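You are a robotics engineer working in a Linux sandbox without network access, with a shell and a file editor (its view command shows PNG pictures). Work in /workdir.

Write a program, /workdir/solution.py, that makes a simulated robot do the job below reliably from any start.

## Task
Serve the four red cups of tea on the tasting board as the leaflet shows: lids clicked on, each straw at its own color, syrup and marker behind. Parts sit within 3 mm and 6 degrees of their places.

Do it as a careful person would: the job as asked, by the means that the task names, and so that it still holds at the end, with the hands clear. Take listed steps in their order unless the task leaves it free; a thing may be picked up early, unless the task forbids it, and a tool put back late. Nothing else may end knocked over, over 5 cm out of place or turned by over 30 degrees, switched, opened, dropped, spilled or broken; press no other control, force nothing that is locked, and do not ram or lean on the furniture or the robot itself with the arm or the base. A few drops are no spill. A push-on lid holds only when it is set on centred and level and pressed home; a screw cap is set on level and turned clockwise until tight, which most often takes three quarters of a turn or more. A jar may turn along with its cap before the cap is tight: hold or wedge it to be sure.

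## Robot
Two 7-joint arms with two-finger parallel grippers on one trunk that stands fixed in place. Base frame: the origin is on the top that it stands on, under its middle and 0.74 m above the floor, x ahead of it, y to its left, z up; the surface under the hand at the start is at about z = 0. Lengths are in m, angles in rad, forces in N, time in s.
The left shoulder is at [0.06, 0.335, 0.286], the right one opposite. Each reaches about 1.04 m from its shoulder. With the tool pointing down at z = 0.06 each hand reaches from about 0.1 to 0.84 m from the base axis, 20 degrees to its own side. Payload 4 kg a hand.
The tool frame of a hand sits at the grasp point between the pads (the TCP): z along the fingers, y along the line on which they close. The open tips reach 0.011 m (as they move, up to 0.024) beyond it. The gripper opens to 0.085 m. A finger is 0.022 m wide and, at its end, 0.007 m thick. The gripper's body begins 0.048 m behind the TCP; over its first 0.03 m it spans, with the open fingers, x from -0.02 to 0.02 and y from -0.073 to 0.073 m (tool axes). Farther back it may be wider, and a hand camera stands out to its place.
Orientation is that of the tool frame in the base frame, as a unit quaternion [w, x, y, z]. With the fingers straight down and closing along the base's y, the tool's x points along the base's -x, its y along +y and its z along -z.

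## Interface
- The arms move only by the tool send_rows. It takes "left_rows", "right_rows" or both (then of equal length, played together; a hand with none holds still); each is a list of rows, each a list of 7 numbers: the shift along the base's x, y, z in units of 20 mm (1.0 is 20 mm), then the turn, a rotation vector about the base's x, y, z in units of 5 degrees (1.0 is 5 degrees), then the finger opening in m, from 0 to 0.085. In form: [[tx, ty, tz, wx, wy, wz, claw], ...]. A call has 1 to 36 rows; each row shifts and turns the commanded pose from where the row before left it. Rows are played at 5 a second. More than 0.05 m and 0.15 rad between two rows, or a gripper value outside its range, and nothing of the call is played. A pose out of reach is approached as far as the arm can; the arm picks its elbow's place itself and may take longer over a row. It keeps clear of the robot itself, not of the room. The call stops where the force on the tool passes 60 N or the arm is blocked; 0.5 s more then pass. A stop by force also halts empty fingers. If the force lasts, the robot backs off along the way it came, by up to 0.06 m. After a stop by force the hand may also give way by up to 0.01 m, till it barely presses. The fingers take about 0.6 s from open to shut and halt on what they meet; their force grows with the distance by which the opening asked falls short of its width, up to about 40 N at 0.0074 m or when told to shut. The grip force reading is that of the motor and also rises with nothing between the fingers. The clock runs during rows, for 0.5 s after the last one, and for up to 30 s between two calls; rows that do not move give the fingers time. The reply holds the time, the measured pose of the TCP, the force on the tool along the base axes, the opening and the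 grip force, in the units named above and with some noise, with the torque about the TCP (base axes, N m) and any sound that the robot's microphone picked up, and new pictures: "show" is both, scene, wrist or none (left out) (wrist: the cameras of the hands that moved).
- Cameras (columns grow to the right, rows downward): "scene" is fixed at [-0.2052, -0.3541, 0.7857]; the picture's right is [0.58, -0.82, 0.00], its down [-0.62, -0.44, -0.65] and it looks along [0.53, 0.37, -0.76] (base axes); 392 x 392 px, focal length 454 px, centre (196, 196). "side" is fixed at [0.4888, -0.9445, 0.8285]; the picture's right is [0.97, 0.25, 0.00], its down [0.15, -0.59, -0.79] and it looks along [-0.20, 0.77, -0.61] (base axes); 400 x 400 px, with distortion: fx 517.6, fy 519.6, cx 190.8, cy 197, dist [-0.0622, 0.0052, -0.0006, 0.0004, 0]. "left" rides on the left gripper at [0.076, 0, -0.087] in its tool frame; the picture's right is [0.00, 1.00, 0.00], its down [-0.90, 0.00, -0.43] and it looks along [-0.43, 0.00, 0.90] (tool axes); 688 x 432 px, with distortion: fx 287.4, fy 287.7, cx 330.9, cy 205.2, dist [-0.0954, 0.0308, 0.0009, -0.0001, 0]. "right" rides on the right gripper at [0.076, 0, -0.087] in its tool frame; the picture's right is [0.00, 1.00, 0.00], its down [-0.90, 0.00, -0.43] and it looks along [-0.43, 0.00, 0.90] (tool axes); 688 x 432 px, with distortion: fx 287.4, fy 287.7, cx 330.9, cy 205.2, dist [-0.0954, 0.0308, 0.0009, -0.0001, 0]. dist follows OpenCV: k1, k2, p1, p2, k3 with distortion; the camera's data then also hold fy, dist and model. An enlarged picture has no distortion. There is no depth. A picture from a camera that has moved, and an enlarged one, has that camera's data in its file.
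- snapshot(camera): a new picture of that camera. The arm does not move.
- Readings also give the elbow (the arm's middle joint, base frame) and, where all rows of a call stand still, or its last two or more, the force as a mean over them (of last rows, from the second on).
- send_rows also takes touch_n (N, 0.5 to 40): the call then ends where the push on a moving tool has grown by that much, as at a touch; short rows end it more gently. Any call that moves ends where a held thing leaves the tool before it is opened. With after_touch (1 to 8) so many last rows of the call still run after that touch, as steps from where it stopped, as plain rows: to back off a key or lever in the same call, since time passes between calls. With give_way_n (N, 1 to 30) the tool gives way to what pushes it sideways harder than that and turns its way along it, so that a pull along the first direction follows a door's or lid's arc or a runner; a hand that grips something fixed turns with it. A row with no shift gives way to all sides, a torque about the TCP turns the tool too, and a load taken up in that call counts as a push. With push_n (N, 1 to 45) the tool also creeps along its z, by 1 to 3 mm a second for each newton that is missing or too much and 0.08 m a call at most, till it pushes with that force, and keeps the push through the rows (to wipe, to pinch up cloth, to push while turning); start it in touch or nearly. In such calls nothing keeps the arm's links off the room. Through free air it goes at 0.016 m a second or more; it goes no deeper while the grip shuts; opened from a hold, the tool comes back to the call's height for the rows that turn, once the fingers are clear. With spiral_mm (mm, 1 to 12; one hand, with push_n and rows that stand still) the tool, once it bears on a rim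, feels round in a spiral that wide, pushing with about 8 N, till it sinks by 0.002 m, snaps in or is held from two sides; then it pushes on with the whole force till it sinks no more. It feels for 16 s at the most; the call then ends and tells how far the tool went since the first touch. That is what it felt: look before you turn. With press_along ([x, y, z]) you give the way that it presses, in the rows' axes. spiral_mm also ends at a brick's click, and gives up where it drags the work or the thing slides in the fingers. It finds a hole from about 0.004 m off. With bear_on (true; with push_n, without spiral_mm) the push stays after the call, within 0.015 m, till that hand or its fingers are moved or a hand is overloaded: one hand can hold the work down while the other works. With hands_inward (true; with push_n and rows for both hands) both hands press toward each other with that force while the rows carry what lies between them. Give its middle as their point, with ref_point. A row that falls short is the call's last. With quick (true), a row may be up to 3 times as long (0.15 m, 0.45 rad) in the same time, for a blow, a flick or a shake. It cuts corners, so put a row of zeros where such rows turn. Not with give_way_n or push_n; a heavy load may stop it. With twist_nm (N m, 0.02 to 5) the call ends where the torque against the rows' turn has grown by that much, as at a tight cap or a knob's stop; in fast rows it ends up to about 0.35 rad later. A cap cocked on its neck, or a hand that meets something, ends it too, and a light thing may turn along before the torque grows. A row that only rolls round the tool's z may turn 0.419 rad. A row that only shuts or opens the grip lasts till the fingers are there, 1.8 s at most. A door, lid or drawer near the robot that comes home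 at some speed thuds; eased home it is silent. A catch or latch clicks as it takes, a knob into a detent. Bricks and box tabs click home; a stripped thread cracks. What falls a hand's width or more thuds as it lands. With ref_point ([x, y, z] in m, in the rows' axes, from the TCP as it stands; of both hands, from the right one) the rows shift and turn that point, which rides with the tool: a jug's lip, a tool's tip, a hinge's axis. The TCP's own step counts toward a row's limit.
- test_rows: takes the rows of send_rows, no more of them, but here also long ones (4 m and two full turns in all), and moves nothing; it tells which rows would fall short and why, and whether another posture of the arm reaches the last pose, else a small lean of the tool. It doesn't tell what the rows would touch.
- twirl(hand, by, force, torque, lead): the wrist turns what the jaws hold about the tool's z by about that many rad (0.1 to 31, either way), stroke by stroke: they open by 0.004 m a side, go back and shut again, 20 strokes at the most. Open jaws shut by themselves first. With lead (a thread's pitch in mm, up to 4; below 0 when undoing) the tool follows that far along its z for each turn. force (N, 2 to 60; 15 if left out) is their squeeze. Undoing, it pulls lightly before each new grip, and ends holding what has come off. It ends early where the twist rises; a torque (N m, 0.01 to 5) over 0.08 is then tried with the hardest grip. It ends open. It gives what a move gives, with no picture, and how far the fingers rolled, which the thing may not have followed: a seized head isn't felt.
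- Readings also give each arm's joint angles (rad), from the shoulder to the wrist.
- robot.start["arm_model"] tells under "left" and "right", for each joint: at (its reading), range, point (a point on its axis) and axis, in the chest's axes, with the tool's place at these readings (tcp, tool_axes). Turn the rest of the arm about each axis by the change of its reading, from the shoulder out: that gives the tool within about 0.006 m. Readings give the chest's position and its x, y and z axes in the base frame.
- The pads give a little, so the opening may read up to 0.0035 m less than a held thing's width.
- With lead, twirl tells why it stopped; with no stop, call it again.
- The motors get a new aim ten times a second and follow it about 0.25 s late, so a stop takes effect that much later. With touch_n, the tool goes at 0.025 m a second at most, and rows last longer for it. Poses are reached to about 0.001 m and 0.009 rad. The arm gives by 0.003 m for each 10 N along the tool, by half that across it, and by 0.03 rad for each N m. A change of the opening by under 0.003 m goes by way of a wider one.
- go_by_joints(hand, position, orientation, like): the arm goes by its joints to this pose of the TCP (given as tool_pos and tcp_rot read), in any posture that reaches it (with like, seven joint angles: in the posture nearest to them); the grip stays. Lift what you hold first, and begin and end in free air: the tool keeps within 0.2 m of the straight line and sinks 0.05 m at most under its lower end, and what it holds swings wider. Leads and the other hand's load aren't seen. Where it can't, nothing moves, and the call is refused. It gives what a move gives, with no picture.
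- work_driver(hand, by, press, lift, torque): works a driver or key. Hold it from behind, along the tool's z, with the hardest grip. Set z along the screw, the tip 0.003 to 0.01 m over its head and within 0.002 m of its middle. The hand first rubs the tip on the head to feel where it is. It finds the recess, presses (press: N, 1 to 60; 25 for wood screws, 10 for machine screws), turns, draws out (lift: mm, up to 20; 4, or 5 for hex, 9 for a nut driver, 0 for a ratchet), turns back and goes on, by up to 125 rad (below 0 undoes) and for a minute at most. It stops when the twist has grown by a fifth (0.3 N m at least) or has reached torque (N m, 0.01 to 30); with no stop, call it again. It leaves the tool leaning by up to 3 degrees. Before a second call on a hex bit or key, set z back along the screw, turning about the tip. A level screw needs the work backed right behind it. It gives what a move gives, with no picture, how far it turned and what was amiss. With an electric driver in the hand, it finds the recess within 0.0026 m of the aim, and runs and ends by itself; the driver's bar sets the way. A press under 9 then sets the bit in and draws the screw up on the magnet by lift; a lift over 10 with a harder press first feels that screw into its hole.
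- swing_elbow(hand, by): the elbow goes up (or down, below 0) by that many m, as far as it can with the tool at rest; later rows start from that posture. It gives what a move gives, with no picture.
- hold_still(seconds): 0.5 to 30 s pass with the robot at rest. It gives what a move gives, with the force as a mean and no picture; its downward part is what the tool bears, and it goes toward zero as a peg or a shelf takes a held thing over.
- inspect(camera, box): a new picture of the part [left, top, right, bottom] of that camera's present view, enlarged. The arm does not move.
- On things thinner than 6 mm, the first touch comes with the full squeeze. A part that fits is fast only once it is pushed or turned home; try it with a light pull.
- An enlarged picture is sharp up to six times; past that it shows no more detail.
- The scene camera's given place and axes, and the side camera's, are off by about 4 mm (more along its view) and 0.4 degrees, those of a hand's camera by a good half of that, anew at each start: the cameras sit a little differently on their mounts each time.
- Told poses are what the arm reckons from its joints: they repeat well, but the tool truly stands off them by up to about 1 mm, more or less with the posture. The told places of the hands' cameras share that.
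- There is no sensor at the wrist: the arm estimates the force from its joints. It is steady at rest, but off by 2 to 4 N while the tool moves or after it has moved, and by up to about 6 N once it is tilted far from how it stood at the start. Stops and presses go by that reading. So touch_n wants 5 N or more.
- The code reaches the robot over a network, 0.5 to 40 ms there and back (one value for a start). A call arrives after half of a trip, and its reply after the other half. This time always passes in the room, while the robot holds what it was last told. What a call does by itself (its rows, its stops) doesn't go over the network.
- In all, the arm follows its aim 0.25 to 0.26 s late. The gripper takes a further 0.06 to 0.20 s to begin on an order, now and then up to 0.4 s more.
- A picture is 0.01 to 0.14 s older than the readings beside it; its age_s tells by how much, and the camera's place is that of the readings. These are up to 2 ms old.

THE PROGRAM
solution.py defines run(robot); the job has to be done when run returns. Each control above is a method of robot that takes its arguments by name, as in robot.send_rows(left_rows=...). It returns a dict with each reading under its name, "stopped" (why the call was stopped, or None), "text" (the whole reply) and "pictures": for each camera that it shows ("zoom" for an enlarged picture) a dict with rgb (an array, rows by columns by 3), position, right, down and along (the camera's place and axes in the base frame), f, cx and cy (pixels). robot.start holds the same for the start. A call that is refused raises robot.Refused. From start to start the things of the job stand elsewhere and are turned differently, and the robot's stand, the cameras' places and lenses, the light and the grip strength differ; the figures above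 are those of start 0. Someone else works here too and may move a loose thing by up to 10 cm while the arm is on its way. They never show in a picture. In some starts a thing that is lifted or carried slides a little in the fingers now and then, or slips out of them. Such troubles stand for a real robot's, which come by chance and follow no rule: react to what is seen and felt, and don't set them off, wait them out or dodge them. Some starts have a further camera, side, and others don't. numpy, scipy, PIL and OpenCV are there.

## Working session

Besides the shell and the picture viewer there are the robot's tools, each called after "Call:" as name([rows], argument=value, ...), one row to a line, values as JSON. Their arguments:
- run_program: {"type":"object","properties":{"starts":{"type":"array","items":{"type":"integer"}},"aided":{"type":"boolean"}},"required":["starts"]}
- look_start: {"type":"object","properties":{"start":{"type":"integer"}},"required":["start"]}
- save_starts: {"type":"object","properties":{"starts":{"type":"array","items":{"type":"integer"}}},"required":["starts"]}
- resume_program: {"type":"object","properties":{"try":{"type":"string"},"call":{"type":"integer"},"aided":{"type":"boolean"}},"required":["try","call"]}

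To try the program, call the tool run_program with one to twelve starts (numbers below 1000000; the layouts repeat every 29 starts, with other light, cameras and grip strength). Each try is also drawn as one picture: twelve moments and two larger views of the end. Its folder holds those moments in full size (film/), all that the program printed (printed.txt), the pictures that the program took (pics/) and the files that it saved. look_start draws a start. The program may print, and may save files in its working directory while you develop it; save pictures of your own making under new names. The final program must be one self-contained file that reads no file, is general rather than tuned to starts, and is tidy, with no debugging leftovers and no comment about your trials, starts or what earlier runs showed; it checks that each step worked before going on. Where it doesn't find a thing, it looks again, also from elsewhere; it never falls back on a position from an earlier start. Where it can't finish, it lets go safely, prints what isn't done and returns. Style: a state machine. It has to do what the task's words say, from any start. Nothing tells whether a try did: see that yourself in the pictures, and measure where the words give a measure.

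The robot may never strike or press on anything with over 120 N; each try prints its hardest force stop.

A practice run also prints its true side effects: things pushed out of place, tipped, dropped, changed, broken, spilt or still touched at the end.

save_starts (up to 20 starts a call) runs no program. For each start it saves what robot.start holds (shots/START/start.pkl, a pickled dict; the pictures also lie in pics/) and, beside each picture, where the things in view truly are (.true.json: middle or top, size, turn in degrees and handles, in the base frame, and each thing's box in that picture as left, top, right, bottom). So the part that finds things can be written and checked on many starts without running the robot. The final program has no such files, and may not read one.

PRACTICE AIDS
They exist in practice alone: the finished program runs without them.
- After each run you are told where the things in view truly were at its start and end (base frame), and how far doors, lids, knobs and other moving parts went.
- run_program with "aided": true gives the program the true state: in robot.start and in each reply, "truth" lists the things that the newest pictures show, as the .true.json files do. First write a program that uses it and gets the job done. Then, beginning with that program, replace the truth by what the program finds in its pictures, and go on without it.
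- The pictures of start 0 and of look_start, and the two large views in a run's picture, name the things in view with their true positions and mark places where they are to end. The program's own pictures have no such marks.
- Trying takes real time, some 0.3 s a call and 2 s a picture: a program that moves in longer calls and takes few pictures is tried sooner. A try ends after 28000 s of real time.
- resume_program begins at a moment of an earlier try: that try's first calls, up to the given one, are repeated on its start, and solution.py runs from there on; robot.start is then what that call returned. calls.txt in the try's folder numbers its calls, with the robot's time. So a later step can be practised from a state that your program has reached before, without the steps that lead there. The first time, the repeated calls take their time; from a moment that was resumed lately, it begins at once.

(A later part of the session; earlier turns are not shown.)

```bash
cd /workdir && ls && wc -l src/* && cat build.sh && cat src/a_geometry.py src/b_pictures.py
```

```text
a.png
b.png
base.py
build.sh
cases.py
dv.py
e1.py
ed.py
exp1.py
exp2.py
exp3.py
exp4.py
exp5.py
fixl.npy
lay.py
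lg.sh
log.txt
m1.py
m2.py
mock.out
mock.py
off.py
pics
pk.py
rl.sh
runs
sheet.py
shots
shp.py
sol.py
solution.py
src
src_021
start0
t1.py
t2.py
t3.py
t4.py
t5.py
t6.py
t7.py
t8.py
t9.py
vis0.py
   188 src/a_geometry.py
   143 src/b_pictures.py
   246 src/c_outlines.py
    36 src/d_kinds.py
   224 src/e_search.py
   205 src/f_arm.py
   336 src/g_scene.py
   242 src/h_planner.py
   351 src/k_job.py
    33 src/x_gather.py
    24 src/y_drop.py
    26 src/y_stat.py
    76 src/z_debug.py
  2130 total
#!/bin/bash
# build.sh [extra pieces...] : joins the source pieces into solution.py
cd /workdir; cat src/[a-k]_*.py "$@" > solution.py; cat src/[a-k]_*.py > sol.py
"""Serve a round of tea: cups, lids, straws, syrup and marker go onto the tasting board.

The hand cameras survey the table and are calibrated on the board's rings.  Each part is then
fetched and fitted by the state machine at the end of this file, which looks before every
grasp and insertion and checks the result afterwards.  Lengths are in m, angles in rad.
"""
import collections
import enum
import functools
import itertools
import math
from dataclasses import dataclass, field, replace
from typing import Callable, NamedTuple

import cv2
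import numpy as np
from scipy import ndimage, spatial
from scipy.spatial.transform import Rotation

# ---------------------------------------------------------------------------------------------
# Poses and the shape of the robot
# ---------------------------------------------------------------------------------------------

UP = np.array([0.0, 0.0, 1.0])
FINGERS_DOWN = np.diag([-1.0, 1.0, -1.0])
UPPER_ARM, FOREARM, WRIST_TO_TCP = 0.4208, 0.3143, 0.3095
LINK_RADIUS = 0.05
ARM_STIFFNESS = 3300
FULLY_OPEN = 0.085
PAD_HALF_WIDTH = 0.011
CAMERA_AT = np.array([0.076, 0.0, -0.087])
MAST = (np.array([-0.01, 0.0, 0.12]), np.array([-0.18, 0.0, 0.85]), 0.025)
POST = ((np.zeros(3), np.array([0.0, 0.0, 0.07]), 0.053),
        (np.array([-0.08, 0.0, 0.11]), np.array([0.062, 0.0, 0.11]), 0.033))


def unit(vector):
    return vector / np.linalg.norm(vector, axis=-1, keepdims=True)


def level(angle):
    """The horizontal unit vector at this bearing."""
    return np.array([math.cos(angle), math.sin(angle), 0.0])


def bearing(vector):
    return math.atan2(vector[1], vector[0])


def apart(a, b):
    """Horizontal distance of two points."""
    return math.hypot(a[0] - b[0], a[1] - b[1])


def at_height(point, z):
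    return np.array([point[0], point[1], z])


def turned(rotation_vector):
    return Rotation.from_rotvec(rotation_vector).as_matrix()


def turn_between(axes_from, axes_to):
    return Rotation.from_matrix(axes_to @ axes_from.T).as_rotvec()


class Frame(NamedTuple):
    """Any pose of the TCP."""
    pos: np.ndarray
    axes: np.ndarray


@dataclass(frozen=True, eq=False)
class Pose:
    """A pose of the TCP that closes level.  The camera looks toward yaw; pitch leans the wrist there."""
    pos: np.ndarray
    yaw: float
    pitch: float

    def axes(self):
        cy, sy = math.cos(self.yaw), math.sin(self.yaw)
        cp, sp = math.cos(self.pitch), math.sin(self.pitch)
        return np.array([[cy * cp, -sy, cy * sp],
                         [sy * cp, cy, sy * sp],
                         [-sp, 0.0, cp]]) @ FINGERS_DOWN

    @classmethod
    def nearest(cls, pos, axes):
        yaw = bearing(axes[:, 1]) - math.pi / 2
        return cls(pos, yaw, math.atan2(-axes[:, 2] @ level(yaw), -axes[2, 2]))

    def moved(self, shift):
        return replace(self, pos=self.pos + shift)

    def lifted_to(self, z):
        return replace(self, pos=at_height(self.pos, max(z, self.pos[2])))

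    def carry(self, points):
        """Tool coordinates to base coordinates."""
        return self.pos + points @ self.axes.T


def tip_reach(opening):
    """How far the fingertips stand beyond the TCP; they swing on a 57 mm link."""
    return 0.05715 * math.sqrt(1 - (opening / 0.1143 - 0.0924) ** 2) - 0.0326


def finger_boxes(opening):
    """Corner pairs, in tool coordinates, of boxes round the fingers and their links."""
    tip, half = tip_reach(opening), opening / 2
    boxes = []
    for width, thickness, back, front in ((PAD_HALF_WIDTH, 0.0075, 0.007, 0.0),
                                          (PAD_HALF_WIDTH, 0.014, 0.040, 0.007),
                                          (0.019, 0.034, 0.062, 0.039)):
        boxes.append(((-width, half, tip - back), (width, half + thickness, tip - front)))
        boxes.append(((-width, -half - thickness, tip - back), (width, -half, tip - front)))
    knuckle = 0.066 + 0.1 * opening
    boxes.append(((-0.02, -knuckle, -0.1), (0.02, knuckle, min(tip - 0.062, -0.046))))
    return np.array(boxes)


@functools.lru_cache(maxsize=None)
def hand_points(opening):
    """Points on the outside of the whole hand, with its cameras, in tool coordinates."""
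    body = np.array([((-0.034, -0.034, -0.26), (0.034, 0.034, -0.1)),
                     ((-0.058, -0.018, -0.124), (-0.03, 0.018, -0.084)),
                     ((0.06, -0.018, -0.118), (0.1, 0.018, -0.084)),
                     ((0.034, -0.046, -0.176), (0.082, 0.046, -0.135))])
    points = []
    for low, high in np.concatenate([finger_boxes(opening), body]):
        spacing = 0.007 if high[2] > -0.03 else 0.014
        ticks = [np.linspace(a, b, math.ceil((b - a) / spacing) + 1) for a, b in zip(low, high)]
        grid = np.stack(np.meshgrid(*ticks), -1).reshape(-1, 3)
        points.append(grid[(np.isclose(grid, low) | np.isclose(grid, high)).any(1)])
    return np.concatenate(points)


@dataclass(frozen=True)
class Grip:
    """Finger openings: to go round a part, as read when it is held, and as asked for to hold it."""
    opening: float
    width: float
    squeeze: float

    def points(self):
        """The open hand, and where its fingertips will be when they have closed."""
        tips = [(x, y, tip_reach(self.width)) for x in (-PAD_HALF_WIDTH, PAD_HALF_WIDTH)
                for y in (-self.width / 2, self.width / 2)]
        return np.concatenate([hand_points(self.opening), tips])


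def distance_to_rod(points, start, end, radius):
    along = np.clip((points - start) @ (end - start) / np.sum((end - start) ** 2), 0, 1)
    return np.linalg.norm(points - start - along[:, None] * (end - start), axis=1) - radius


@dataclass
class Block:
    """An obstacle that stands on the table: a rectangle in plan, grown by a radius."""
    centre: np.ndarray
    top: float
    radius: float = 0.0
    half_size: tuple = (0.0, 0.0)
    yaw: float = 0.0

    def distance(self, points):
        c, s = math.cos(self.yaw), math.sin(self.yaw)
        dx, dy = points[:, 0] - self.centre[0], points[:, 1] - self.centre[1]
        beside = np.hypot(np.maximum(np.abs(c * dx + s * dy) - self.half_size[0], 0),
                          np.maximum(np.abs(c * dy - s * dx) - self.half_size[1], 0))
        return np.hypot(np.maximum(beside - self.radius, 0),
                        np.maximum(points[:, 2] - self.top, 0))

    def hides(self, points, eye):
        """Which of the points lie behind the block or down in one of its holes."""
        share = (self.top - 0.002 - points[:, 2:]) / (eye[2] - points[:, 2:])
        return (share[:, 0] > 0) & np.any([self.distance(points + part * share * (eye - points)) == 0
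                                           for part in (0.0, 0.5, 1.0)], axis=0)

    def could_touch(self, point, reach):
        return apart(point, self.centre) < reach + self.radius + math.hypot(*self.half_size)


TABLE = Block(np.zeros(3), 0.0, 2.0)


# ---------------------------------------------------------------------------------------------
# Pictures
# ---------------------------------------------------------------------------------------------

PICTURE_SIZE = np.array([688, 432])
HUES = {"yellow": (42, 66), "green": (78, 135), "blue": (200, 250), "pink": (290, 349)}


@dataclass(frozen=True, eq=False)
class Lens:
    """A camera in the base frame; the columns of axes are its right, down and along."""
    origin: np.ndarray
    axes: np.ndarray
    focal: np.ndarray
    centre: np.ndarray
    distortion: np.ndarray

    @classmethod
    def of(cls, picture):
        axes = np.transpose([picture["right"], picture["down"], picture["along"]])
        return cls(np.array(picture["position"]), Rotation.from_matrix(axes).as_matrix(),
                   np.array([picture["f"], picture.get("fy", picture["f"])]),
                   np.array([picture["cx"], picture["cy"]]) - 0.5,
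                   np.array(picture.get("dist", np.zeros(5)), float))

    def corrected(self, fix):
        """Shifted by fix[:3] and turned by fix[3:], both in its own axes."""
        return replace(self, origin=self.origin + self.axes @ fix[:3],
                       axes=self.axes @ turned(fix[3:]))

    def carried(self, pos, axes):
        """A lens given in tool coordinates, for the tool at this pose."""
        return replace(self, origin=pos + axes @ self.origin, axes=axes @ self.axes)

    def project(self, points):
        seen = (points - self.origin) @ self.axes
        depth = np.maximum(seen[..., 2], 0.001)
        x, y = seen[..., 0] / depth, seen[..., 1] / depth
        k1, k2, p1, p2, k3 = self.distortion
        r2 = np.minimum(x * x + y * y, 2.6)
        gain = 1 + r2 * (k1 + r2 * (k2 + r2 * k3)) + 2 * (p1 * y + p2 * x).clip(-0.01, 0.01)
        return np.stack([x * gain + p2 * r2, y * gain + p1 * r2], -1) * self.focal + self.centre

    def rays(self, pixels):
        flat = cv2.undistortPoints((pixels - self.centre).reshape(-1, 1, 2) / self.focal,
                                   np.eye(3), self.distortion)[:, 0]
        return np.c_[flat, np.ones(len(flat))] @ self.axes.T

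    def box_round(self, points):
        """The part of the picture, in its proportions, that shows these points."""
        pixels = self.project(points)
        low, high = pixels.min(0), pixels.max(0)
        half = PICTURE_SIZE / 2 * np.clip(((high - low) / PICTURE_SIZE).max(), 1 / 6, 1)
        middle = np.clip((low + high) / 2, half, PICTURE_SIZE - half)
        return [round(value) for value in (*(middle - half), *(middle + half))]


def sample(image, pixels):
    """Bilinear samples at an array of pixels with two leading axes; zero off the picture."""
    return cv2.remap(image, pixels.astype(np.float32), None, cv2.INTER_LINEAR)


def ramp(value, low, high):
    return np.clip((value - low) / (high - low), 0, 1)


class View:
    """A picture from a hand camera, with the state of the hand that took it."""

    def __init__(self, picture, arm):
        self.arm, self.told_lens = arm, Lens.of(picture)
        self.tool_pos, self.tool_axes, self.opening = arm.pos, arm.axes, arm.width
        self.rgb = picture["rgb"].astype(np.float32)

    @property
    def lens(self):
        return self.told_lens.corrected(self.arm.camera_fix)

    def clear(self):
        """1 where the picture shows the room, 0 on the fingers and along its border."""
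        rows, columns = self.rgb.shape[:2]
        grid = np.stack(np.meshgrid(np.arange(1.5, columns, 4), np.arange(1.5, rows, 4)), -1)
        rays = self.lens.rays(grid) @ self.tool_axes
        eye = (self.lens.origin - self.tool_pos) @ self.tool_axes
        crossings = (finger_boxes(self.opening) - eye) / rays[:, None, None, :]
        hit = (crossings.min(2).max(-1) < crossings.max(2).min(-1)).any(1)
        mask = cv2.resize((~hit).reshape(grid.shape[:2]).astype(np.uint8), (columns, rows))
        return cv2.erode(mask, np.ones((7, 7)), borderValue=0).astype(np.float32)

    def hsv(self):
        """Hue in degrees, saturation and value, with the camera's colour cast taken out."""
        gains = self.arm.colour_gains
        balanced = np.minimum(self.smoothed(0.6) * gains / 255, gains.min())
        return cv2.cvtColor(balanced.astype(np.float32), cv2.COLOR_RGB2HSV)

    def grey_gains(self):
        """Channel gains that make the table and the paper in this picture neutral."""
        bright, dim = self.rgb.max(2), self.rgb.min(2)
        grey = np.median(self.rgb[(dim > 0.72 * bright) & (dim > 80) & (bright < 245)], axis=0)
        return grey.mean() / grey

    def tint(self, low, high, saturation):
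        """How well each pixel has a hue in this range and this saturation or more; 0 to 1."""
        off = np.abs((self.hsv[..., 0] - (low + high) / 2 + 180) % 360 - 180) - (high - low) / 2
        return (ramp(off, 6, 0) * ramp(self.hsv[..., 1], saturation / 2, saturation)
                * ramp(self.hsv[..., 2], 0.06, 0.12))

    def colours(self):
        """The tints of the four colours that rings and straws come in, as four channels."""
        return np.dstack([self.tint(low, high, 0.26) for low, high in HUES.values()])

    def mean_at(self, image, points, blockers=()):
        """The mean of a map of the picture at those of the points that show."""
        shown = self.shows(points, blockers)
        return shown @ sample(image, self.lens.project(points)[None])[0] / max(shown.sum(), 1)

    def smoothed(self, sigma):
        return cv2.GaussianBlur(self.rgb, (0, 0), sigma)

    def edges_at(self, pixels, normals, inside, blur):
        """How well edges cross the normals at the pixels, with the right side inside; -1 to 1."""
        sigma = max(blur, 0.8)
        image = self.smoothed(sigma)
        across, along = (sample(image, pixels - sigma * step) - sample(image, pixels + sigma * step)
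                         for step in (normals, normals[..., ::-1] * (1, -1)))
        across2, along2 = np.sum(across ** 2, -1), np.sum(along ** 2, -1)
        score = (across2 - along2) / (across2 + along2 + 14 ** 2)
        return np.where(np.sum(across * inside, -1) < 0, 0, score) * sample(self.clear, pixels)

    def pixels_per_metre(self, point):
        return self.lens.focal[0] / max((point - self.lens.origin) @ self.lens.axes[:, 2], 0.03)

    def shows(self, points, blockers=()):
        """Which of the points are in the picture, behind no finger and none of the blockers."""
        lens = self.lens
        shown = sample(self.clear, lens.project(points)[None])[0] > 0.99
        for body in blockers:
            shown &= ~body.hides(points, lens.origin)
        return shown
```

```bash
cd /workdir && cat src/c_outlines.py src/d_kinds.py
```

```text
# ---------------------------------------------------------------------------------------------
# Shapes, and fitting their outlines to pictures
# ---------------------------------------------------------------------------------------------

ANY, BRIGHTER, DARKER, BLUER = (0, 0, 0), (1, 1, 1), (-1, -1, -1), (-1, 1, 1)

# The arc of a circle that counts for an eye above it, and for one below it.
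ON_TOP, UNDERNEATH = ("all", "none"), ("none", "all")
TOP_RIM, BOTTOM_RIM = ("all", "near"), ("near", "all")
TOP_END, BOTTOM_END = ("far", "near"), ("near", "far")
BAND = ("near", "near")


class Circle(NamedTuple):
    """An edge round a shape's axis; inside is how its inside differs from its outside."""
    radius: float
    height: float
    arcs: tuple = ON_TOP
    inside: tuple = ANY
    centre: tuple = (0.0, 0.0)
    oval: float = 0.0


class Wall(NamedTuple):
    """A stretch of an upright cylinder or cone, seen by its two sides."""
    radius: float
    bottom: float
    top: float
    flare: float = 0.0


@dataclass(frozen=True, eq=False)
class Shape:
    """Edges that show in pictures, and the solid as (height, radius) pairs from the foot up."""
    circles: tuple
    walls: tuple = ()
    solid: tuple = ((0.0, 0.0), (0.0001, 0.0))
    hollow_up_to: float = 0.0

    @property
    def height(self):
        return self.solid[-1][0]

    @property
    def radius(self):
        return max(radius for _, radius in self.solid)


@dataclass(frozen=True, eq=False)
class Body:
    """A shape in the base frame; it stands on its foot, along the last of its axes."""
    shape: Shape
    foot: np.ndarray
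    axes: np.ndarray = field(default_factory=lambda: np.eye(3))

    @property
    def lean(self):
        return math.acos(np.clip(self.axes[2, 2], -1, 1))

    @property
    def middle(self):
        return self.at(self.shape.height / 2)

    def at(self, height):
        return self.foot + height * self.axes[:, 2]

    def carry(self, points):
        return self.foot + points @ self.axes.T

    def moved(self, twist, pivot):
        """Turned about the pivot by twist[3:], then shifted by twist[:3]."""
        turn = turned(twist[3:])
        return Body(self.shape, pivot + turn @ (self.foot - pivot) + twist[:3], turn @ self.axes)

    def flipped(self):
        return Body(self.shape, self.at(self.shape.height), self.axes * (1, -1, -1))

    def carried(self, pos, axes):
        """A body given in tool coordinates, for the tool at this pose."""
        return Body(self.shape, pos + axes @ self.foot, axes @ self.axes)

    def relative_to(self, pos, axes):
        return self.carried(-pos @ axes, axes.T)

    def wall(self, heights, eye):
        """Points at these heights on the side that faces the eye."""
        facing = level(bearing((eye - self.foot) @ self.axes))
        radii = np.interp(heights, *zip(*self.shape.solid))
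        return self.carry(np.outer(radii, facing) + np.outer(heights, UP))

    def surface(self):
        """Points on the solid."""
        heights = np.linspace(0, self.shape.height, math.ceil(self.shape.height / 0.012) + 1)
        radii = np.interp(heights, *zip(*self.shape.solid))
        spokes = np.array([level(angle) for angle in np.arange(12) * math.tau / 12])
        return self.carry((radii[:, None, None] * spokes + heights[:, None, None] * UP)
                          .reshape(-1, 3))

    def hides(self, points, eye):
        """Which of the points the solid hides from the eye."""
        points, eye = (points - self.foot) @ self.axes, (eye - self.foot) @ self.axes
        heights = np.linspace(self.shape.hollow_up_to, self.shape.height, 32)
        radii = np.interp(heights, *zip(*self.shape.solid))
        share = (heights - points[:, 2:]) / (eye[2] - points[:, 2:])
        crossing = points[:, None, :2] + share[..., None] * (eye - points)[:, None, :2]
        return ((share > 0) & (np.abs(heights - points[:, 2:]) > 0.003)
                & (np.linalg.norm(crossing, axis=2) < radii)).any(1)

    def outline(self, eye):
        """Edge points facing the eye, in own axes: rows of point, tangent, outward, inside."""
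        eye = (eye - self.foot) @ self.axes
        rows = []
        for radius, height, arcs, inside, centre, oval in self.shape.circles:
            angles = np.linspace(0, math.tau, int(16 + 1600 * radius), endpoint=False)
            outward = np.stack([np.cos(angles), np.sin(angles), 0 * angles], 1)
            points = radius * outward * (1 + oval, 1 - oval, 1) + (*centre, height)
            facing = np.sum(outward * unit(eye - points), 1)
            edge = np.stack(np.broadcast_arrays(points, np.cross(UP, outward), outward, inside), 1)
            counts = {"all": facing < 2, "near": facing > 0.03, "far": facing < 0, "none": facing > 2}
            rows.append(edge[counts[arcs[int(eye[2] < height)]]])
        for radius, bottom, top, flare in self.shape.walls:
            grazing = (radius + flare * eye[2]) / math.hypot(*eye[:2])
            heights = np.arange(bottom + 0.001, top, 0.0025)[:, None]
            for side in (-1, 1) if grazing < 0.7 else ():
                outward = level(bearing(eye) + side * math.acos(grazing))
                slope = UP + flare * outward
                rows.append(np.stack(np.broadcast_arrays(radius * outward + heights * slope, slope,
                                                         outward, ANY), 1))
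        return np.concatenate(rows)


class Edges:
    """The points of a body's outline that one view shows, and how the picture meets them."""

    def __init__(self, body, view, blockers=()):
        self.view, self.lens = view, view.lens
        outline = body.outline(self.lens.origin)
        shown = view.shows(body.carry(outline[:, 0]), [*blockers, body])
        self.share_shown = shown.mean()
        self.local, tangents, outward, self.inside = outline[shown].transpose(1, 0, 2)
        self.points = body.carry(self.local)
        self.pixels = self.lens.project(self.points)
        along, across = (self.lens.project(body.carry(self.local + 1e-4 * step)) - self.pixels
                         for step in (tangents, outward))
        normals = unit(along[:, ::-1] * (1, -1))
        self.normals = normals * np.sign(np.sum(normals * across, 1))[:, None]
        self.scale = view.pixels_per_metre(body.middle)

    def agreement(self, points, blur):
        """For each copy of the points, the sum of how well a picture edge runs through them."""
        return self.view.edges_at(self.lens.project(points), self.normals, self.inside,
                                  blur * self.scale).sum(-1)

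    def snap(self, reach):
        """Find the picture's edge within reach of each point: sets targets and weights."""
        offsets = np.linspace(-1, 1, 33) * max(reach * self.scale, 2.5)
        step = max(0.00012 * self.scale, 0.7)
        image = self.view.smoothed(step)
        pixels = self.pixels[:, None] + offsets[:, None] * self.normals[:, None]
        change = (sample(image, pixels - step * self.normals[:, None])
                  - sample(image, pixels + step * self.normals[:, None]))
        strength = np.linalg.norm(change, axis=2)
        strength[np.sum(change * self.inside[:, None], 2) < 0] = 0
        best = np.argmax(strength * np.exp(-np.linspace(-1, 1, 33) ** 2), 1).clip(1, 31)
        rows = np.arange(len(best))
        for _ in range(8):
            best = (best + np.sign(strength[rows, best + 1] - strength[rows, best - 1]).astype(int)
                    * (np.maximum(strength[rows, best + 1], strength[rows, best - 1])
                       > strength[rows, best])).clip(1, 31)
        before, peak, after = (strength[rows, best + k] for k in (-1, 0, 1))
        fine = np.clip((after - before) / (2 * (2 * peak - before - after) + 1e-6), -1, 1)
        found = offsets[best] + fine * (offsets[1] - offsets[0])
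        self.targets = self.pixels + found[:, None] * self.normals
        self.weights = ramp(peak, 5, 25) * (peak >= np.maximum(before, after))

    def misses(self, body, lens):
        """Distances of the outline from the snapped edges, in units of their uncertainty."""
        miss = np.sum((lens.project(body.carry(self.local)) - self.targets) * self.normals, 1)
        return self.weights * miss / (0.3 + 0.00008 * self.scale)


class Fit(NamedTuple):
    body: Body
    support: float


def solve(misses, parameters):
    """Robust Gauss-Newton steps for parameters that are scaled to a prior of one."""
    for _ in range(6):
        miss = misses(parameters)
        slopes = np.stack([(misses(parameters + step) - miss) / 0.001
                           for step in 0.001 * np.eye(len(parameters))], 1)
        weights = 0.25 / (1 + (miss / max(2 * np.median(np.abs(miss)), 0.8)) ** 2)
        parameters = parameters - np.linalg.solve(
            slopes.T @ (weights[:, None] * slopes) + np.eye(len(parameters)),
            slopes.T @ (weights * miss) + parameters)
    return parameters


def fit(body, views, freedom, pivot=None, blockers=()):
    """Fit a body to the views.

    Each row of freedom is a twist by which the body may be off, as one standard deviation.
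    The longer ones are searched on a grid first.  The support is the share of the shown outline
    that lies on edges of the pictures.
    """
    pivot = body.foot if pivot is None else pivot

    def edges_of(guess):
        edges = [Edges(guess, view, blockers) for view in views]
        return [e for e in edges if e.share_shown > 0.2]

    edges = edges_of(body)
    if not edges:
        return Fit(body, 0.0)
    lever = np.linalg.norm(edges[0].points - pivot, axis=1).mean()
    spans = 2.5 * np.linalg.norm(freedom * np.repeat([1, lever], 3), axis=1)
    spacing = max(0.001, (np.prod(2 * spans[spans > 0.003]) / 1500) ** (1 / max(sum(spans > 0.003), 1)))
    grid = np.array(list(itertools.product(*(
        np.linspace(-2.5, 2.5, 2 * round(span / spacing) + 1) if span > 0.003 else [0.0]
        for span in spans))))
    twists = grid @ freedom
    turns = turned(twists[:, 3:])
    scores = sum(e.agreement(pivot + twists[:, None, :3]
                             + np.einsum("kij,nj->kni", turns, e.points - pivot), 0.5 * spacing)
                 for e in edges) / sum(len(e.points) for e in edges)
    parameters = grid[np.argmax(scores - 0.003 * np.sum(grid ** 2, 1))]

    for reach in (1.6 * spacing, 0.001, 0.0006):
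        edges = edges_of(body.moved(parameters @ freedom, pivot))
        if not edges:
            return Fit(body, 0.0)
        for e in edges:
            e.snap(reach)
        parameters = solve(lambda p: np.concatenate(
            [e.misses(body.moved(p @ freedom, pivot), e.lens) for e in edges]), parameters)
    body = body.moved(parameters @ freedom, pivot)
    return Fit(body, sum(e.agreement(body.carry(e.local)[None], 0.0002)[0] for e in edges)
               / sum(len(e.points) for e in edges))


def freedoms(shift, turn=(0, 0, 0), axes=np.eye(3)):
    """Rows of twists for standard deviations along and about the given axes."""
    rows = np.diag([*shift, *turn]) @ np.kron(np.eye(2), axes.T)
    return rows[rows.any(1)]

# ---------------------------------------------------------------------------------------------
# The things of the job
# ---------------------------------------------------------------------------------------------

BOARD_TOP = 0.032
RING_SPOTS = [(0.0, 0.075 * (1.5 - index)) for index in range(4)]
BIG_HOLE_SPOT, SMALL_HOLE_SPOT = (0.068, 0.075), (0.068, -0.075)

RING = Shape((Circle(0.027, 0.0, inside=BLUER), Circle(0.0212, 0.0, inside=(1, -1, -1))))
BIG_HOLE = Shape((Circle(0.015, 0.0, inside=DARKER),))
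SMALL_HOLE = Shape((Circle(0.0045, 0.0, inside=DARKER),))
BOARD = Shape(tuple(shape.circles[0]._replace(centre=spot) for shape, spot in (
    *((RING, spot) for spot in RING_SPOTS), (BIG_HOLE, BIG_HOLE_SPOT), (SMALL_HOLE, SMALL_HOLE_SPOT))))

CUP = Shape((Circle(0.0245, 0.0455, ON_TOP, BRIGHTER), Circle(0.0215, 0.0462, ON_TOP, DARKER)),
            solid=((0.0, 0.015), (0.043, 0.0222), (0.044, 0.0245), (0.047, 0.0245)))
PINCHED_CUP = Shape((*(rim._replace(oval=0.02) for rim in CUP.circles),
                     Circle(0.0155, 0.0005, BOTTOM_END)),
                    (Wall(0.0155, 0.001, 0.025, flare=0.15),), CUP.solid)
LID = Shape((Circle(0.0266, 0.0, BOTTOM_RIM), Circle(0.0266, 0.009, TOP_RIM), Circle(0.023, 0.009),
             Circle(0.0053, 0.013, ON_TOP, DARKER), Circle(0.0255, 0.0075, ("none", "far")),
             Circle(0.0033, 0.0075, UNDERNEATH, DARKER)),
            solid=((0.0, 0.0266), (0.008, 0.0266), (0.0085, 0.0067), (0.013, 0.0067)),
            hollow_up_to=0.006)
STRAW = Shape((Circle(0.00295, 0.0005, BOTTOM_END), Circle(0.003, 0.0948, TOP_END)),
              (Wall(0.00295, 0.001, 0.095),), ((0.0, 0.003), (0.095, 0.003)))
BOTTLE = Shape((Circle(0.014, 0.002, BOTTOM_END), Circle(0.014, 0.0224, BAND),
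                Circle(0.014, 0.0463, BAND), Circle(0.009, 0.0611, BAND),
                Circle(0.0089, 0.0753, TOP_END, DARKER)),
               (Wall(0.014, 0.002, 0.053), Wall(0.0089, 0.063, 0.075)),
               ((0.0, 0.014), (0.053, 0.014), (0.0615, 0.009), (0.076, 0.009)))
MARKER = Shape((Circle(0.004, 0.002, BOTTOM_END), Circle(0.0109, 0.079, BOTTOM_END),
                Circle(0.0107, 0.0981, TOP_END)),
               (Wall(0.004, 0.003, 0.075), Wall(0.0109, 0.079, 0.098)),
               ((0.0, 0.004), (0.075, 0.004), (0.079, 0.011), (0.1, 0.011)))
```

```bash
cd /workdir && cat src/e_search.py src/f_arm.py
```

```text
# ---------------------------------------------------------------------------------------------
# Searching the table: pictures are redrawn as seen from straight above
# ---------------------------------------------------------------------------------------------

CELL = 0.002
PLAN = np.stack(np.meshgrid(np.arange(-0.14, 0.62, CELL), np.arange(-0.8, 0.62, CELL), [0.0],
                            indexing="ij"), -1)[:, :, 0].astype(np.float32)
CUP_IN_RACK, STICK_IN_HOLDER = 0.025, 0.007


def from_above(view, image, z):
    """A picture, or a map of it, as it would lie on the level plane at this height."""
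    return sample(image, view.lens.project(PLAN + z * UP))


def circle_kernel(radius):
    ticks = np.arange(-math.ceil(radius / CELL) - 1, math.ceil(radius / CELL) + 2) * CELL
    x, y = np.meshgrid(ticks, ticks)
    weights = np.maximum(1 - np.abs(np.hypot(x, y) - radius) / CELL, 0)
    return weights / weights.sum(), np.arctan2(y, x)


def circle_mean(plan, radius):
    return cv2.filter2D(plan, -1, circle_kernel(radius)[0])


def circle_edge(plan, radius):
    """How much of the circle round each cell runs along an edge."""
    dx, dy = cv2.Sobel(plan, -1, 1, 0) / 4, cv2.Sobel(plan, -1, 0, 1) / 4
    power = dx * dx + dy * dy + 12 ** 2
    weights, angle = circle_kernel(radius)
    return (cv2.filter2D((dx * dx - dy * dy) / power, -1, weights * np.cos(2 * angle))
            + cv2.filter2D(2 * dx * dy / power, -1, weights * np.sin(2 * angle)))


def ring_likeness(view, z):
    """A likeness is a map of how well the thing would show, standing there at this height."""
    tint = from_above(view, view.colours.max(2), z)
    return circle_mean(tint, 0.024) - circle_mean(tint, 0.033)


def cup_likeness(view, z):
    white = from_above(view, view.smoothed(0.5).min(2), z + 0.046)
    red = from_above(view, view.tint(-5, 10, 0.6), z + 0.046)
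    return ((circle_edge(white, 0.0255) + circle_edge(white, 0.0205)) / 2
            * (ramp(circle_mean(red, 0.03), 0.0, 0.15) if z == CUP_IN_RACK else 1))


def lid_likeness(view, z):
    grey = view.smoothed(0.5).mean(2)
    top, boss = from_above(view, grey, z + 0.007), from_above(view, grey, z + 0.0105)
    hole = 1 - circle_mean(boss, 0.001) / (circle_mean(boss, 0.013) + 1)
    plain = 1 - ramp(circle_mean(from_above(view, view.hsv[..., 1], z + 0.007), 0.015), 0.15, 0.3)
    return (circle_edge(top, 0.027) + np.clip(ndimage.maximum_filter(hole, 3), 0, 0.4)) * plain


def straw_likeness(view, z):
    """One channel for each colour."""
    column = np.stack([from_above(view, view.colours, z + h) for h in np.linspace(0.029, 0.091, 5)])
    column = 0.5 * (column.mean(0) + column.min(0))
    return column - circle_mean(column, 0.008)


def marker_likeness(view, z):
    orange = view.tint(12, 30, 0.75)
    top, neck = (from_above(view, orange, z + height) for height in (0.099, 0.081))
    return (np.minimum(circle_mean(top, 0.007), circle_mean(neck, 0.007))
            - circle_mean(top, 0.017))


def bottle_likeness(view, z):
    brown = view.tint(12, 36, 0.6)
    cap = from_above(view, (1 - ramp(view.hsv[..., 2], 0.3, 0.5)) * (1 - brown), z + 0.075)
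    shoulder = from_above(view, brown, z + 0.053)
    return (circle_mean(cap, 0.005)
            * ramp(circle_mean(shoulder, 0.012) - circle_mean(shoulder, 0.026), 0.0, 0.5))


def combined(likeness, views, z, height=0.0):
    """The mean of a likeness over the views that show a thing of this height in each cell."""
    total = weights = 0
    for view in views:
        shown = cv2.blur(from_above(view, view.clear, z + 0.7 * height), (17, 17))
        distance2 = np.sum((PLAN + (z + 0.7 * height) * UP - view.lens.origin) ** 2, 2)
        weight = (ramp(shown, 0.7, 1.0) * 0.1 / distance2)[..., None]
        total, weights = total + weight * np.atleast_3d(likeness(view, z)), weights + weight
    return (total / np.maximum(weights, 0.1)).astype(np.float32)


def cell_of(point):
    return tuple(np.round((point - PLAN[0, 0])[:2] / CELL).astype(int))


def peaks(scores, count, least):
    """The best places on a map, at least 2 cm apart."""
    tops = np.argwhere((scores == ndimage.maximum_filter(scores, 21)) & (scores > least))
    return [PLAN[i, j].astype(float) for i, j in sorted(tops, key=lambda t: -scores[tuple(t)])[:count]]


def bottle_paint(views, body):
    """How well one of the views shows brown glass with a pale label where the body is."""
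    def shown(view, tint, heights):
        return view.mean_at(view.tint(*tint), body.wall(heights, view.lens.origin))

    return max(math.sqrt(shown(view, (10, 38, 0.5), [0.018, 0.05, 0.055])
                         * shown(view, (38, 75, 0.2), [0.029, 0.035, 0.041])) for view in views)


def colour_of(views, points, blockers=()):
    """Which of the four colours the views show at these points."""
    return list(HUES)[np.argmax(sum(view.mean_at(view.colours, points, blockers) for view in views))]


# ---------------------------------------------------------------------------------------------
# Finding a part that has fallen and may lie in any way
# ---------------------------------------------------------------------------------------------

def standing_out(image, sigma):
    return np.maximum(image - cv2.GaussianBlur(image, (0, 0), sigma), 0)


def lid_marks(view, pixels_per_mm, _):
    """Marks are maps of a picture, each with the heights at which the part's axis shows it."""
    def square(mm):
        return np.ones((2 * round(mm * pixels_per_mm / 2) + 1,) * 2)

    grey = cv2.GaussianBlur(view.hsv[..., 2], (0, 0), 1.2 * pixels_per_mm)
    dot = 1 - grey / (cv2.morphologyEx(grey, cv2.MORPH_CLOSE, square(12)) + 0.01)
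    plain = 1 - ramp(cv2.blur(view.hsv[..., 1] * view.hsv[..., 2], square(18).shape), 0.1, 0.2)
    return [(cv2.dilate(ramp(dot, 0.0, 0.4), square(2.5)) * plain, [0.0095])]


def straw_marks(view, pixels_per_mm, colour):
    streak = standing_out(view.tint(*HUES[colour], 0.26), 7 * pixels_per_mm)
    return [(ramp(streak, 0.0, 0.4), np.linspace(0.004, 0.091, 9))]


def bottle_marks(view, *_):
    brown, light = view.tint(12, 36, 0.6), ramp(view.hsv[..., 2], 0.3, 0.5)
    return [(view.tint(36, 75, 0.14) * light, [0.03, 0.039]), (brown, [0.01, 0.052]),
            ((1 - light) * (1 - brown), [0.07])]


def marker_marks(view, pixels_per_mm, _):
    return [(standing_out(view.tint(12, 30, 0.75), 20 * pixels_per_mm), [0.084, 0.094]),
            (view.tint(20, 50, 0.2), [0.01, 0.035, 0.06])]


def axes_facing(directions, toward):
    """Axes with these directions as their last, and their first turned toward a point of view."""
    beside = unit(np.cross(directions, toward))
    return np.stack([np.cross(beside, directions), beside, directions], -1)


class Sweep:
    """Tries out a great many poses of a shape against some views, and breeds the best."""

    def __init__(self, shape, views, marks):
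        self.shape, self.views, self.marks = shape, views, marks
        self.anchor = np.mean(marks[0][0][1])
        outlines = (Body(shape, np.zeros(3)).outline(np.array([1.0, 0.0, z])) for z in (-0.7, 0.7))
        self.outlines = np.stack([rows[np.linspace(0, len(rows) - 1, 48).astype(int)]
                                  for rows in outlines])
        self.outlines[:, :, 0] -= self.anchor * UP

    def seeds(self, centre, reach, blocks):
        """The points near the centre, outside the blocks, where the views show the first mark."""
        ticks = np.arange(-reach, reach, 0.003)
        plane = np.stack(np.meshgrid(ticks + centre[0], ticks + centre[1], [0.0]), -1)[:, :, 0]
        points, scores = [], []
        for z in np.arange(max(centre[2] - reach, 0.003), min(centre[2] + reach, 0.13), 0.004):
            layer, marked, shown = plane + z * UP, 0, 0
            for view, marks in zip(self.views, self.marks):
                pixels = view.lens.project(layer)
                clear = sample(view.clear, pixels)
                marked, shown = marked + clear * sample(marks[0][0], pixels), shown + clear
            points.append(layer.reshape(-1, 3))
            scores.append((marked / (shown + 1)).ravel())
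        best = np.concatenate(points)[np.argsort(-np.concatenate(scores))[:6000]]
        free = np.min([block.distance(best) for block in blocks], 0) > 0
        return best[np.argsort(~free, kind="stable")[:500]]

    def scores(self, points, directions, blur):
        """How well the shape shows with its anchor at the points and its axis in the directions."""
        total = weights = 0
        for view, marks in zip(self.views, self.marks):
            lens = view.lens
            paint = 1
            for image, heights in marks:
                spots = points[:, None] + np.subtract(heights, self.anchor)[:, None] * directions[:, None]
                paint = paint * sample(image, lens.project(spots)).mean(1)
            toward = lens.origin - points
            outline = self.outlines[(np.sum(directions * toward, 1) > 0).astype(int)]
            axes = axes_facing(directions, toward).transpose(0, 2, 1)
            pixels, aside, outside = (
                lens.project(points[:, None] + (outline[:, :, 0] + step) @ axes)
                for step in (0, 0.001 * outline[:, :, 1], 0.001 * outline[:, :, 2]))
            normals = unit((aside - pixels)[..., ::-1] * (1, -1))
            normals *= np.sign(np.sum(normals * (outside - pixels), -1))[..., None]
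            edges = view.edges_at(pixels, normals, outline[:, :, 3],
                                  blur * view.pixels_per_metre(points.mean(0)))
            shown = view.shows(points)
            total = total + shown * (0.5 * paint ** (1 / len(marks)) + edges.mean(1))
            weights = weights + shown
        return total / (weights + 1)

    def best(self, seeds, count):
        """The likeliest bodies that have their anchor near one of the seeds."""
        random = np.random.default_rng(0)
        points = random.choice(seeds, 30000)
        directions = unit(random.normal(size=points.shape))
        for spread, kinds in ((1.0, 100), (0.6, 40), (0.35, 20), (0.2, count)):
            order = np.argsort(-self.scores(points, directions, 0.002 * spread))
            cells = np.round(np.c_[points / 0.02, directions / 0.5])[order]
            chosen = order[np.sort(np.unique(cells, axis=0, return_index=True)[1])[:kinds]]
            parents = points[chosen], directions[chosen]
            points, directions = (np.repeat(values, 8000 // kinds, 0) for values in parents)
            shift, turn = random.normal(size=(2, *points.shape)) * spread
            along = np.sum(shift * directions, 1, keepdims=True) * directions
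            points = points + 0.002 * shift + 0.05 * self.shape.height * along
            directions = unit(directions + 0.003 / max(self.shape.height / 2, self.shape.radius) * turn)
        return [Body(self.shape, point - self.anchor * direction, axes_facing(direction, (1, 0.1, 0.01)))
                for point, direction in zip(*parents)]

# ---------------------------------------------------------------------------------------------
# Moving an arm
# ---------------------------------------------------------------------------------------------

class Setback(Exception):
    """A step did not go as planned; the state machine decides how to go on."""


class Arm:
    """One arm with its readings, its moves and its camera."""

    def __init__(self, robot, side):
        self.robot, self.side = robot, side
        self.sign = 1 if side == "left" else -1
        start = robot.start
        self.shoulder = np.add(start["chest position"], start["arm_model"][side]["point"][1])
        self.rest = Pose(at_height(self.shoulder + 0.44 * level(1.1 * self.sign), 0.36),
                         1.9 * self.sign, 0.0)
        self.read(start)
        self.opening = FULLY_OPEN
        self.mount = Lens.of(start["pictures"][side]).carried(-self.pos @ self.axes, self.axes.T)
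        self.camera_fix, self.colour_gains = np.zeros(6), None

    def read(self, reply):
        w, x, y, z = reply[f"{self.side}_tcp_rot"]
        self.pos = np.array(reply[f"{self.side}_tool_pos"])
        self.axes = Rotation.from_quat([x, y, z, w]).as_matrix()
        self.force = np.array(reply[f"{self.side}_contact_force"])
        self.width = reply[f"{self.side}_width"]
        self.joints = reply[f"{self.side}_joint angles"]
        self.stopped, self.report = reply["stopped"], reply["text"]

    @property
    def pose(self):
        return Pose.nearest(self.pos, self.axes)

    @property
    def wound_up(self):
        """Whether two shoulder joints have turned against each other, as an upright arm allows."""
        return abs(self.joints[2]) > 1.3

    def posture(self, pose):
        """Elbow and wrist for this pose with the elbow up, and the strain (inf: out of reach)."""
        pointing = pose.axes[:, 2]
        wrist = pose.pos - WRIST_TO_TCP * pointing
        span = np.linalg.norm(wrist - self.shoulder)
        out = (wrist - self.shoulder) / span
        along = min((UPPER_ARM ** 2 - FOREARM ** 2 + span ** 2) / (2 * span), UPPER_ARM)
        elbow = (self.shoulder + along * out
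                 + math.sqrt(UPPER_ARM ** 2 - along ** 2) * unit(UP - out[2] * out))
        hinge = np.cross(unit(wrist - elbow), pointing)
        bend = math.atan2(np.linalg.norm(hinge), unit(wrist - elbow) @ pointing)
        roll = -self.sign * math.atan2(*(hinge @ pose.axes[:, :2])) % math.tau
        if not (0.258 < span < 0.715 and apart(wrist, self.shoulder) > 0.17 and 0.3 < bend < 1.85
                and 0.25 < roll < math.tau - 0.5 and abs(bearing(out)) < 2.3
                and out[0] * hinge[1] > out[1] * hinge[0]):
            return elbow, wrist, math.inf
        forward = (elbow - self.shoulder) @ level(bearing(out))
        strain = (max(0.29 - span, span - 0.66, 0) / 0.04 + max(0.5 - bend, 0) / 0.2
                  + max(0.45 - roll, 0) / 0.3 + max(roll - 3.6, 0) / 3 + max(0.08 - forward, 0) / 0.2)
        return elbow, wrist, strain

    def twist(self, pose, near):
        """The yaw against the bearing from the shoulder, counted from the wrist's end stop."""
        twist = self.sign * (pose.yaw - bearing(pose.pos - self.shoulder))
        return near + math.remainder(twist - near, math.tau)

    def sweep(self, start, goal):
        """A function of 0..1 that goes round the shoulder and never across the wrist's stop."""
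        ends = np.array([[bearing(p.pos - self.shoulder), apart(p.pos, self.shoulder), p.pos[2],
                          self.twist(p, near), p.pitch]
                         for p, near in ((start, math.pi - self.joints[6]), (goal, math.pi))])
        half_angle = min(abs(ends[1, 0] - ends[0, 0]) / 2, 1.0)

        def at(t):
            angle, radius, z, twist, pitch = ends[0] + t * (ends[1] - ends[0])
            chord = radius * math.cos(half_angle) / math.cos(half_angle * (2 * t - 1))
            radius = max(chord, min(radius, 0.27 + 0.4 * z))
            pos = at_height(self.shoulder + radius * level(angle), z)
            return Pose(pos, angle + self.sign * twist, pitch)
        return at

    @staticmethod
    def line(start, goal):
        """A function of 0..1 that shifts straight and turns the short way."""
        swing = math.remainder(goal.yaw - start.yaw, math.tau)
        return lambda t: Pose(start.pos + t * (goal.pos - start.pos), start.yaw + t * swing,
                              start.pitch + t * (goal.pitch - start.pitch))

    @staticmethod
    def steps(leg, pace):
        """Poses along a leg, easing in and out; pace 1 is close to the longest rows allowed."""
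        probes = [leg(t) for t in np.linspace(0, 1, 21)]
        longest = 20 * max(max(np.linalg.norm(b.pos - a.pos) / 0.044,
                               np.linalg.norm(turn_between(a.axes, b.axes)) / 0.13)
                           for a, b in zip(probes, probes[1:]))
        if longest < 0.002:
            return []
        count = math.ceil(longest / pace) + 1
        speeds = np.minimum(np.minimum(np.arange(1, count + 1), np.arange(count, 0, -1)), 2)
        return [leg(t) for t in np.cumsum(speeds) / speeds.sum()]

    def twists_through(self, poses):
        places = [(self.pos, self.axes), *((pose.pos, pose.axes) for pose in poses)]
        return [np.r_[b[0] - a[0], turn_between(a[1], b[1])] for a, b in zip(places, places[1:])]

    def rows(self, twists):
        units = np.repeat([0.02, math.radians(5)], 3)
        return {f"{self.side}_rows": [[*(twist / units).tolist(), float(self.opening)]
                                      for twist in twists]}

    def send(self, twists, **options):
        """Play rows.  False if the robot stopped early or fell short."""
        self.read(self.robot.send_rows(**self.rows(twists), **options))
        return not self.stopped and "out of reach" not in self.report

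    def send_freely(self, twists):
        if not self.send(twists):
            raise Setback(f"the {self.side} arm stopped: {self.stopped or 'out of reach'}")

    def go(self, legs, pace=1.0):
        """Move through free air along the legs and come to rest."""
        poses = [pose for leg in legs for pose in self.steps(leg, pace)] + [legs[-1](1.0)]
        twists = self.twists_through(poses)
        for batch in np.array_split(twists, math.ceil(len(twists) / 36)):
            self.send_freely(batch)

    def go_by_joints(self, goal, like):
        x, y, z, w = Rotation.from_matrix(goal.axes).as_quat().tolist()
        self.read(self.robot.go_by_joints(hand=self.side, position=goal.pos.tolist(),
                                          orientation=[w, x, y, z], like=like))
        if self.stopped:
            raise Setback(f"the {self.side} arm stopped: {self.stopped}")

    def unwind(self):
        """Go to rest by the joints, from high above the table, into the plainest posture."""
        self.shift(max(self.rest.pos[2] - self.pos[2], 0) * UP, 0.03)
        self.go_by_joints(self.rest, like=[-1.1, 0.3, 0.0, 1.4, 0.0, 1.4, 2.3])

    def would_pass(self, legs):
        """Ask the robot whether its own body and joints let it through."""
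        poses = []
        for leg in legs:
            steps = self.steps(leg, 1.0)
            poses += steps[::-max(math.ceil(len(steps) * len(legs) / 36), 2)][::-1]
        try:
            return not poses or "fall short" not in self.robot.test_rows(
                **self.rows(self.twists_through(poses)))["text"]
        except self.robot.Refused:
            return False

    @staticmethod
    def straight(vector, step, turn=np.zeros(3)):
        count = math.ceil(max(np.linalg.norm(vector) / step, np.linalg.norm(turn) / 0.05))
        count = min(max(count, 1), 35)
        return [np.r_[vector, turn] / count] * count + [np.zeros(6)]

    def shift(self, vector, step=0.015):
        self.send_freely(self.straight(vector, step))

    def feel(self, vector, step=0.005):
        """Shift till something is touched.  True if it was."""
        if self.send(self.straight(vector, step), touch_n=6):
            return False
        if "as much as was asked" not in self.report:
            raise Setback(f"the {self.side} arm stopped: {self.stopped or 'out of reach'}")
        return True

    def ease_off(self):
        """Take the spring out of a downward push."""
        if self.force[2] > 3:
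            self.shift((self.force[2] - 2) / ARM_STIFFNESS * UP)

    def settle(self, goal, point=np.zeros(3), tolerance=0.0004):
        """Close in on the goal at a point of the tool; the joints stick, so small steps are cut."""
        for attempt in range(5):
            turn = turn_between(self.axes, goal.axes)
            error = goal.pos - self.pos + (goal.axes - self.axes) @ point
            if np.linalg.norm(turn) > 0.006 and attempt < 2:
                self.send_freely(self.straight(goal.pos - self.pos, 0.015, turn))
            elif np.linalg.norm(error * (1, 1, 0.4)) > tolerance:
                self.shift(error * (0.6 if np.linalg.norm(error) < 0.002 else 1.0))
            else:
                break

    def grip(self, opening):
        self.opening = opening
        self.send([np.zeros(6)])

    def look(self, body=None, margin=0.008):
        """A picture from the hand camera; with a body, enlarged round it."""
        if body is None:
            picture = self.robot.snapshot(camera=self.side)["pictures"][self.side]
        else:
            lens = self.mount.carried(self.pos, self.axes).corrected(self.camera_fix)
            points = body.carry(body.outline(lens.origin)[:, 0])
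            pads = margin * np.concatenate([lens.axes.T[:2], -lens.axes.T[:2]])
            box = lens.box_round((points[:, None] + pads).reshape(-1, 3))
            picture = self.robot.inspect(camera=self.side, box=box)["pictures"]["zoom"]
        view = View(picture, self)
        if self.colour_gains is None:
            self.colour_gains = view.grey_gains()
        return view
```

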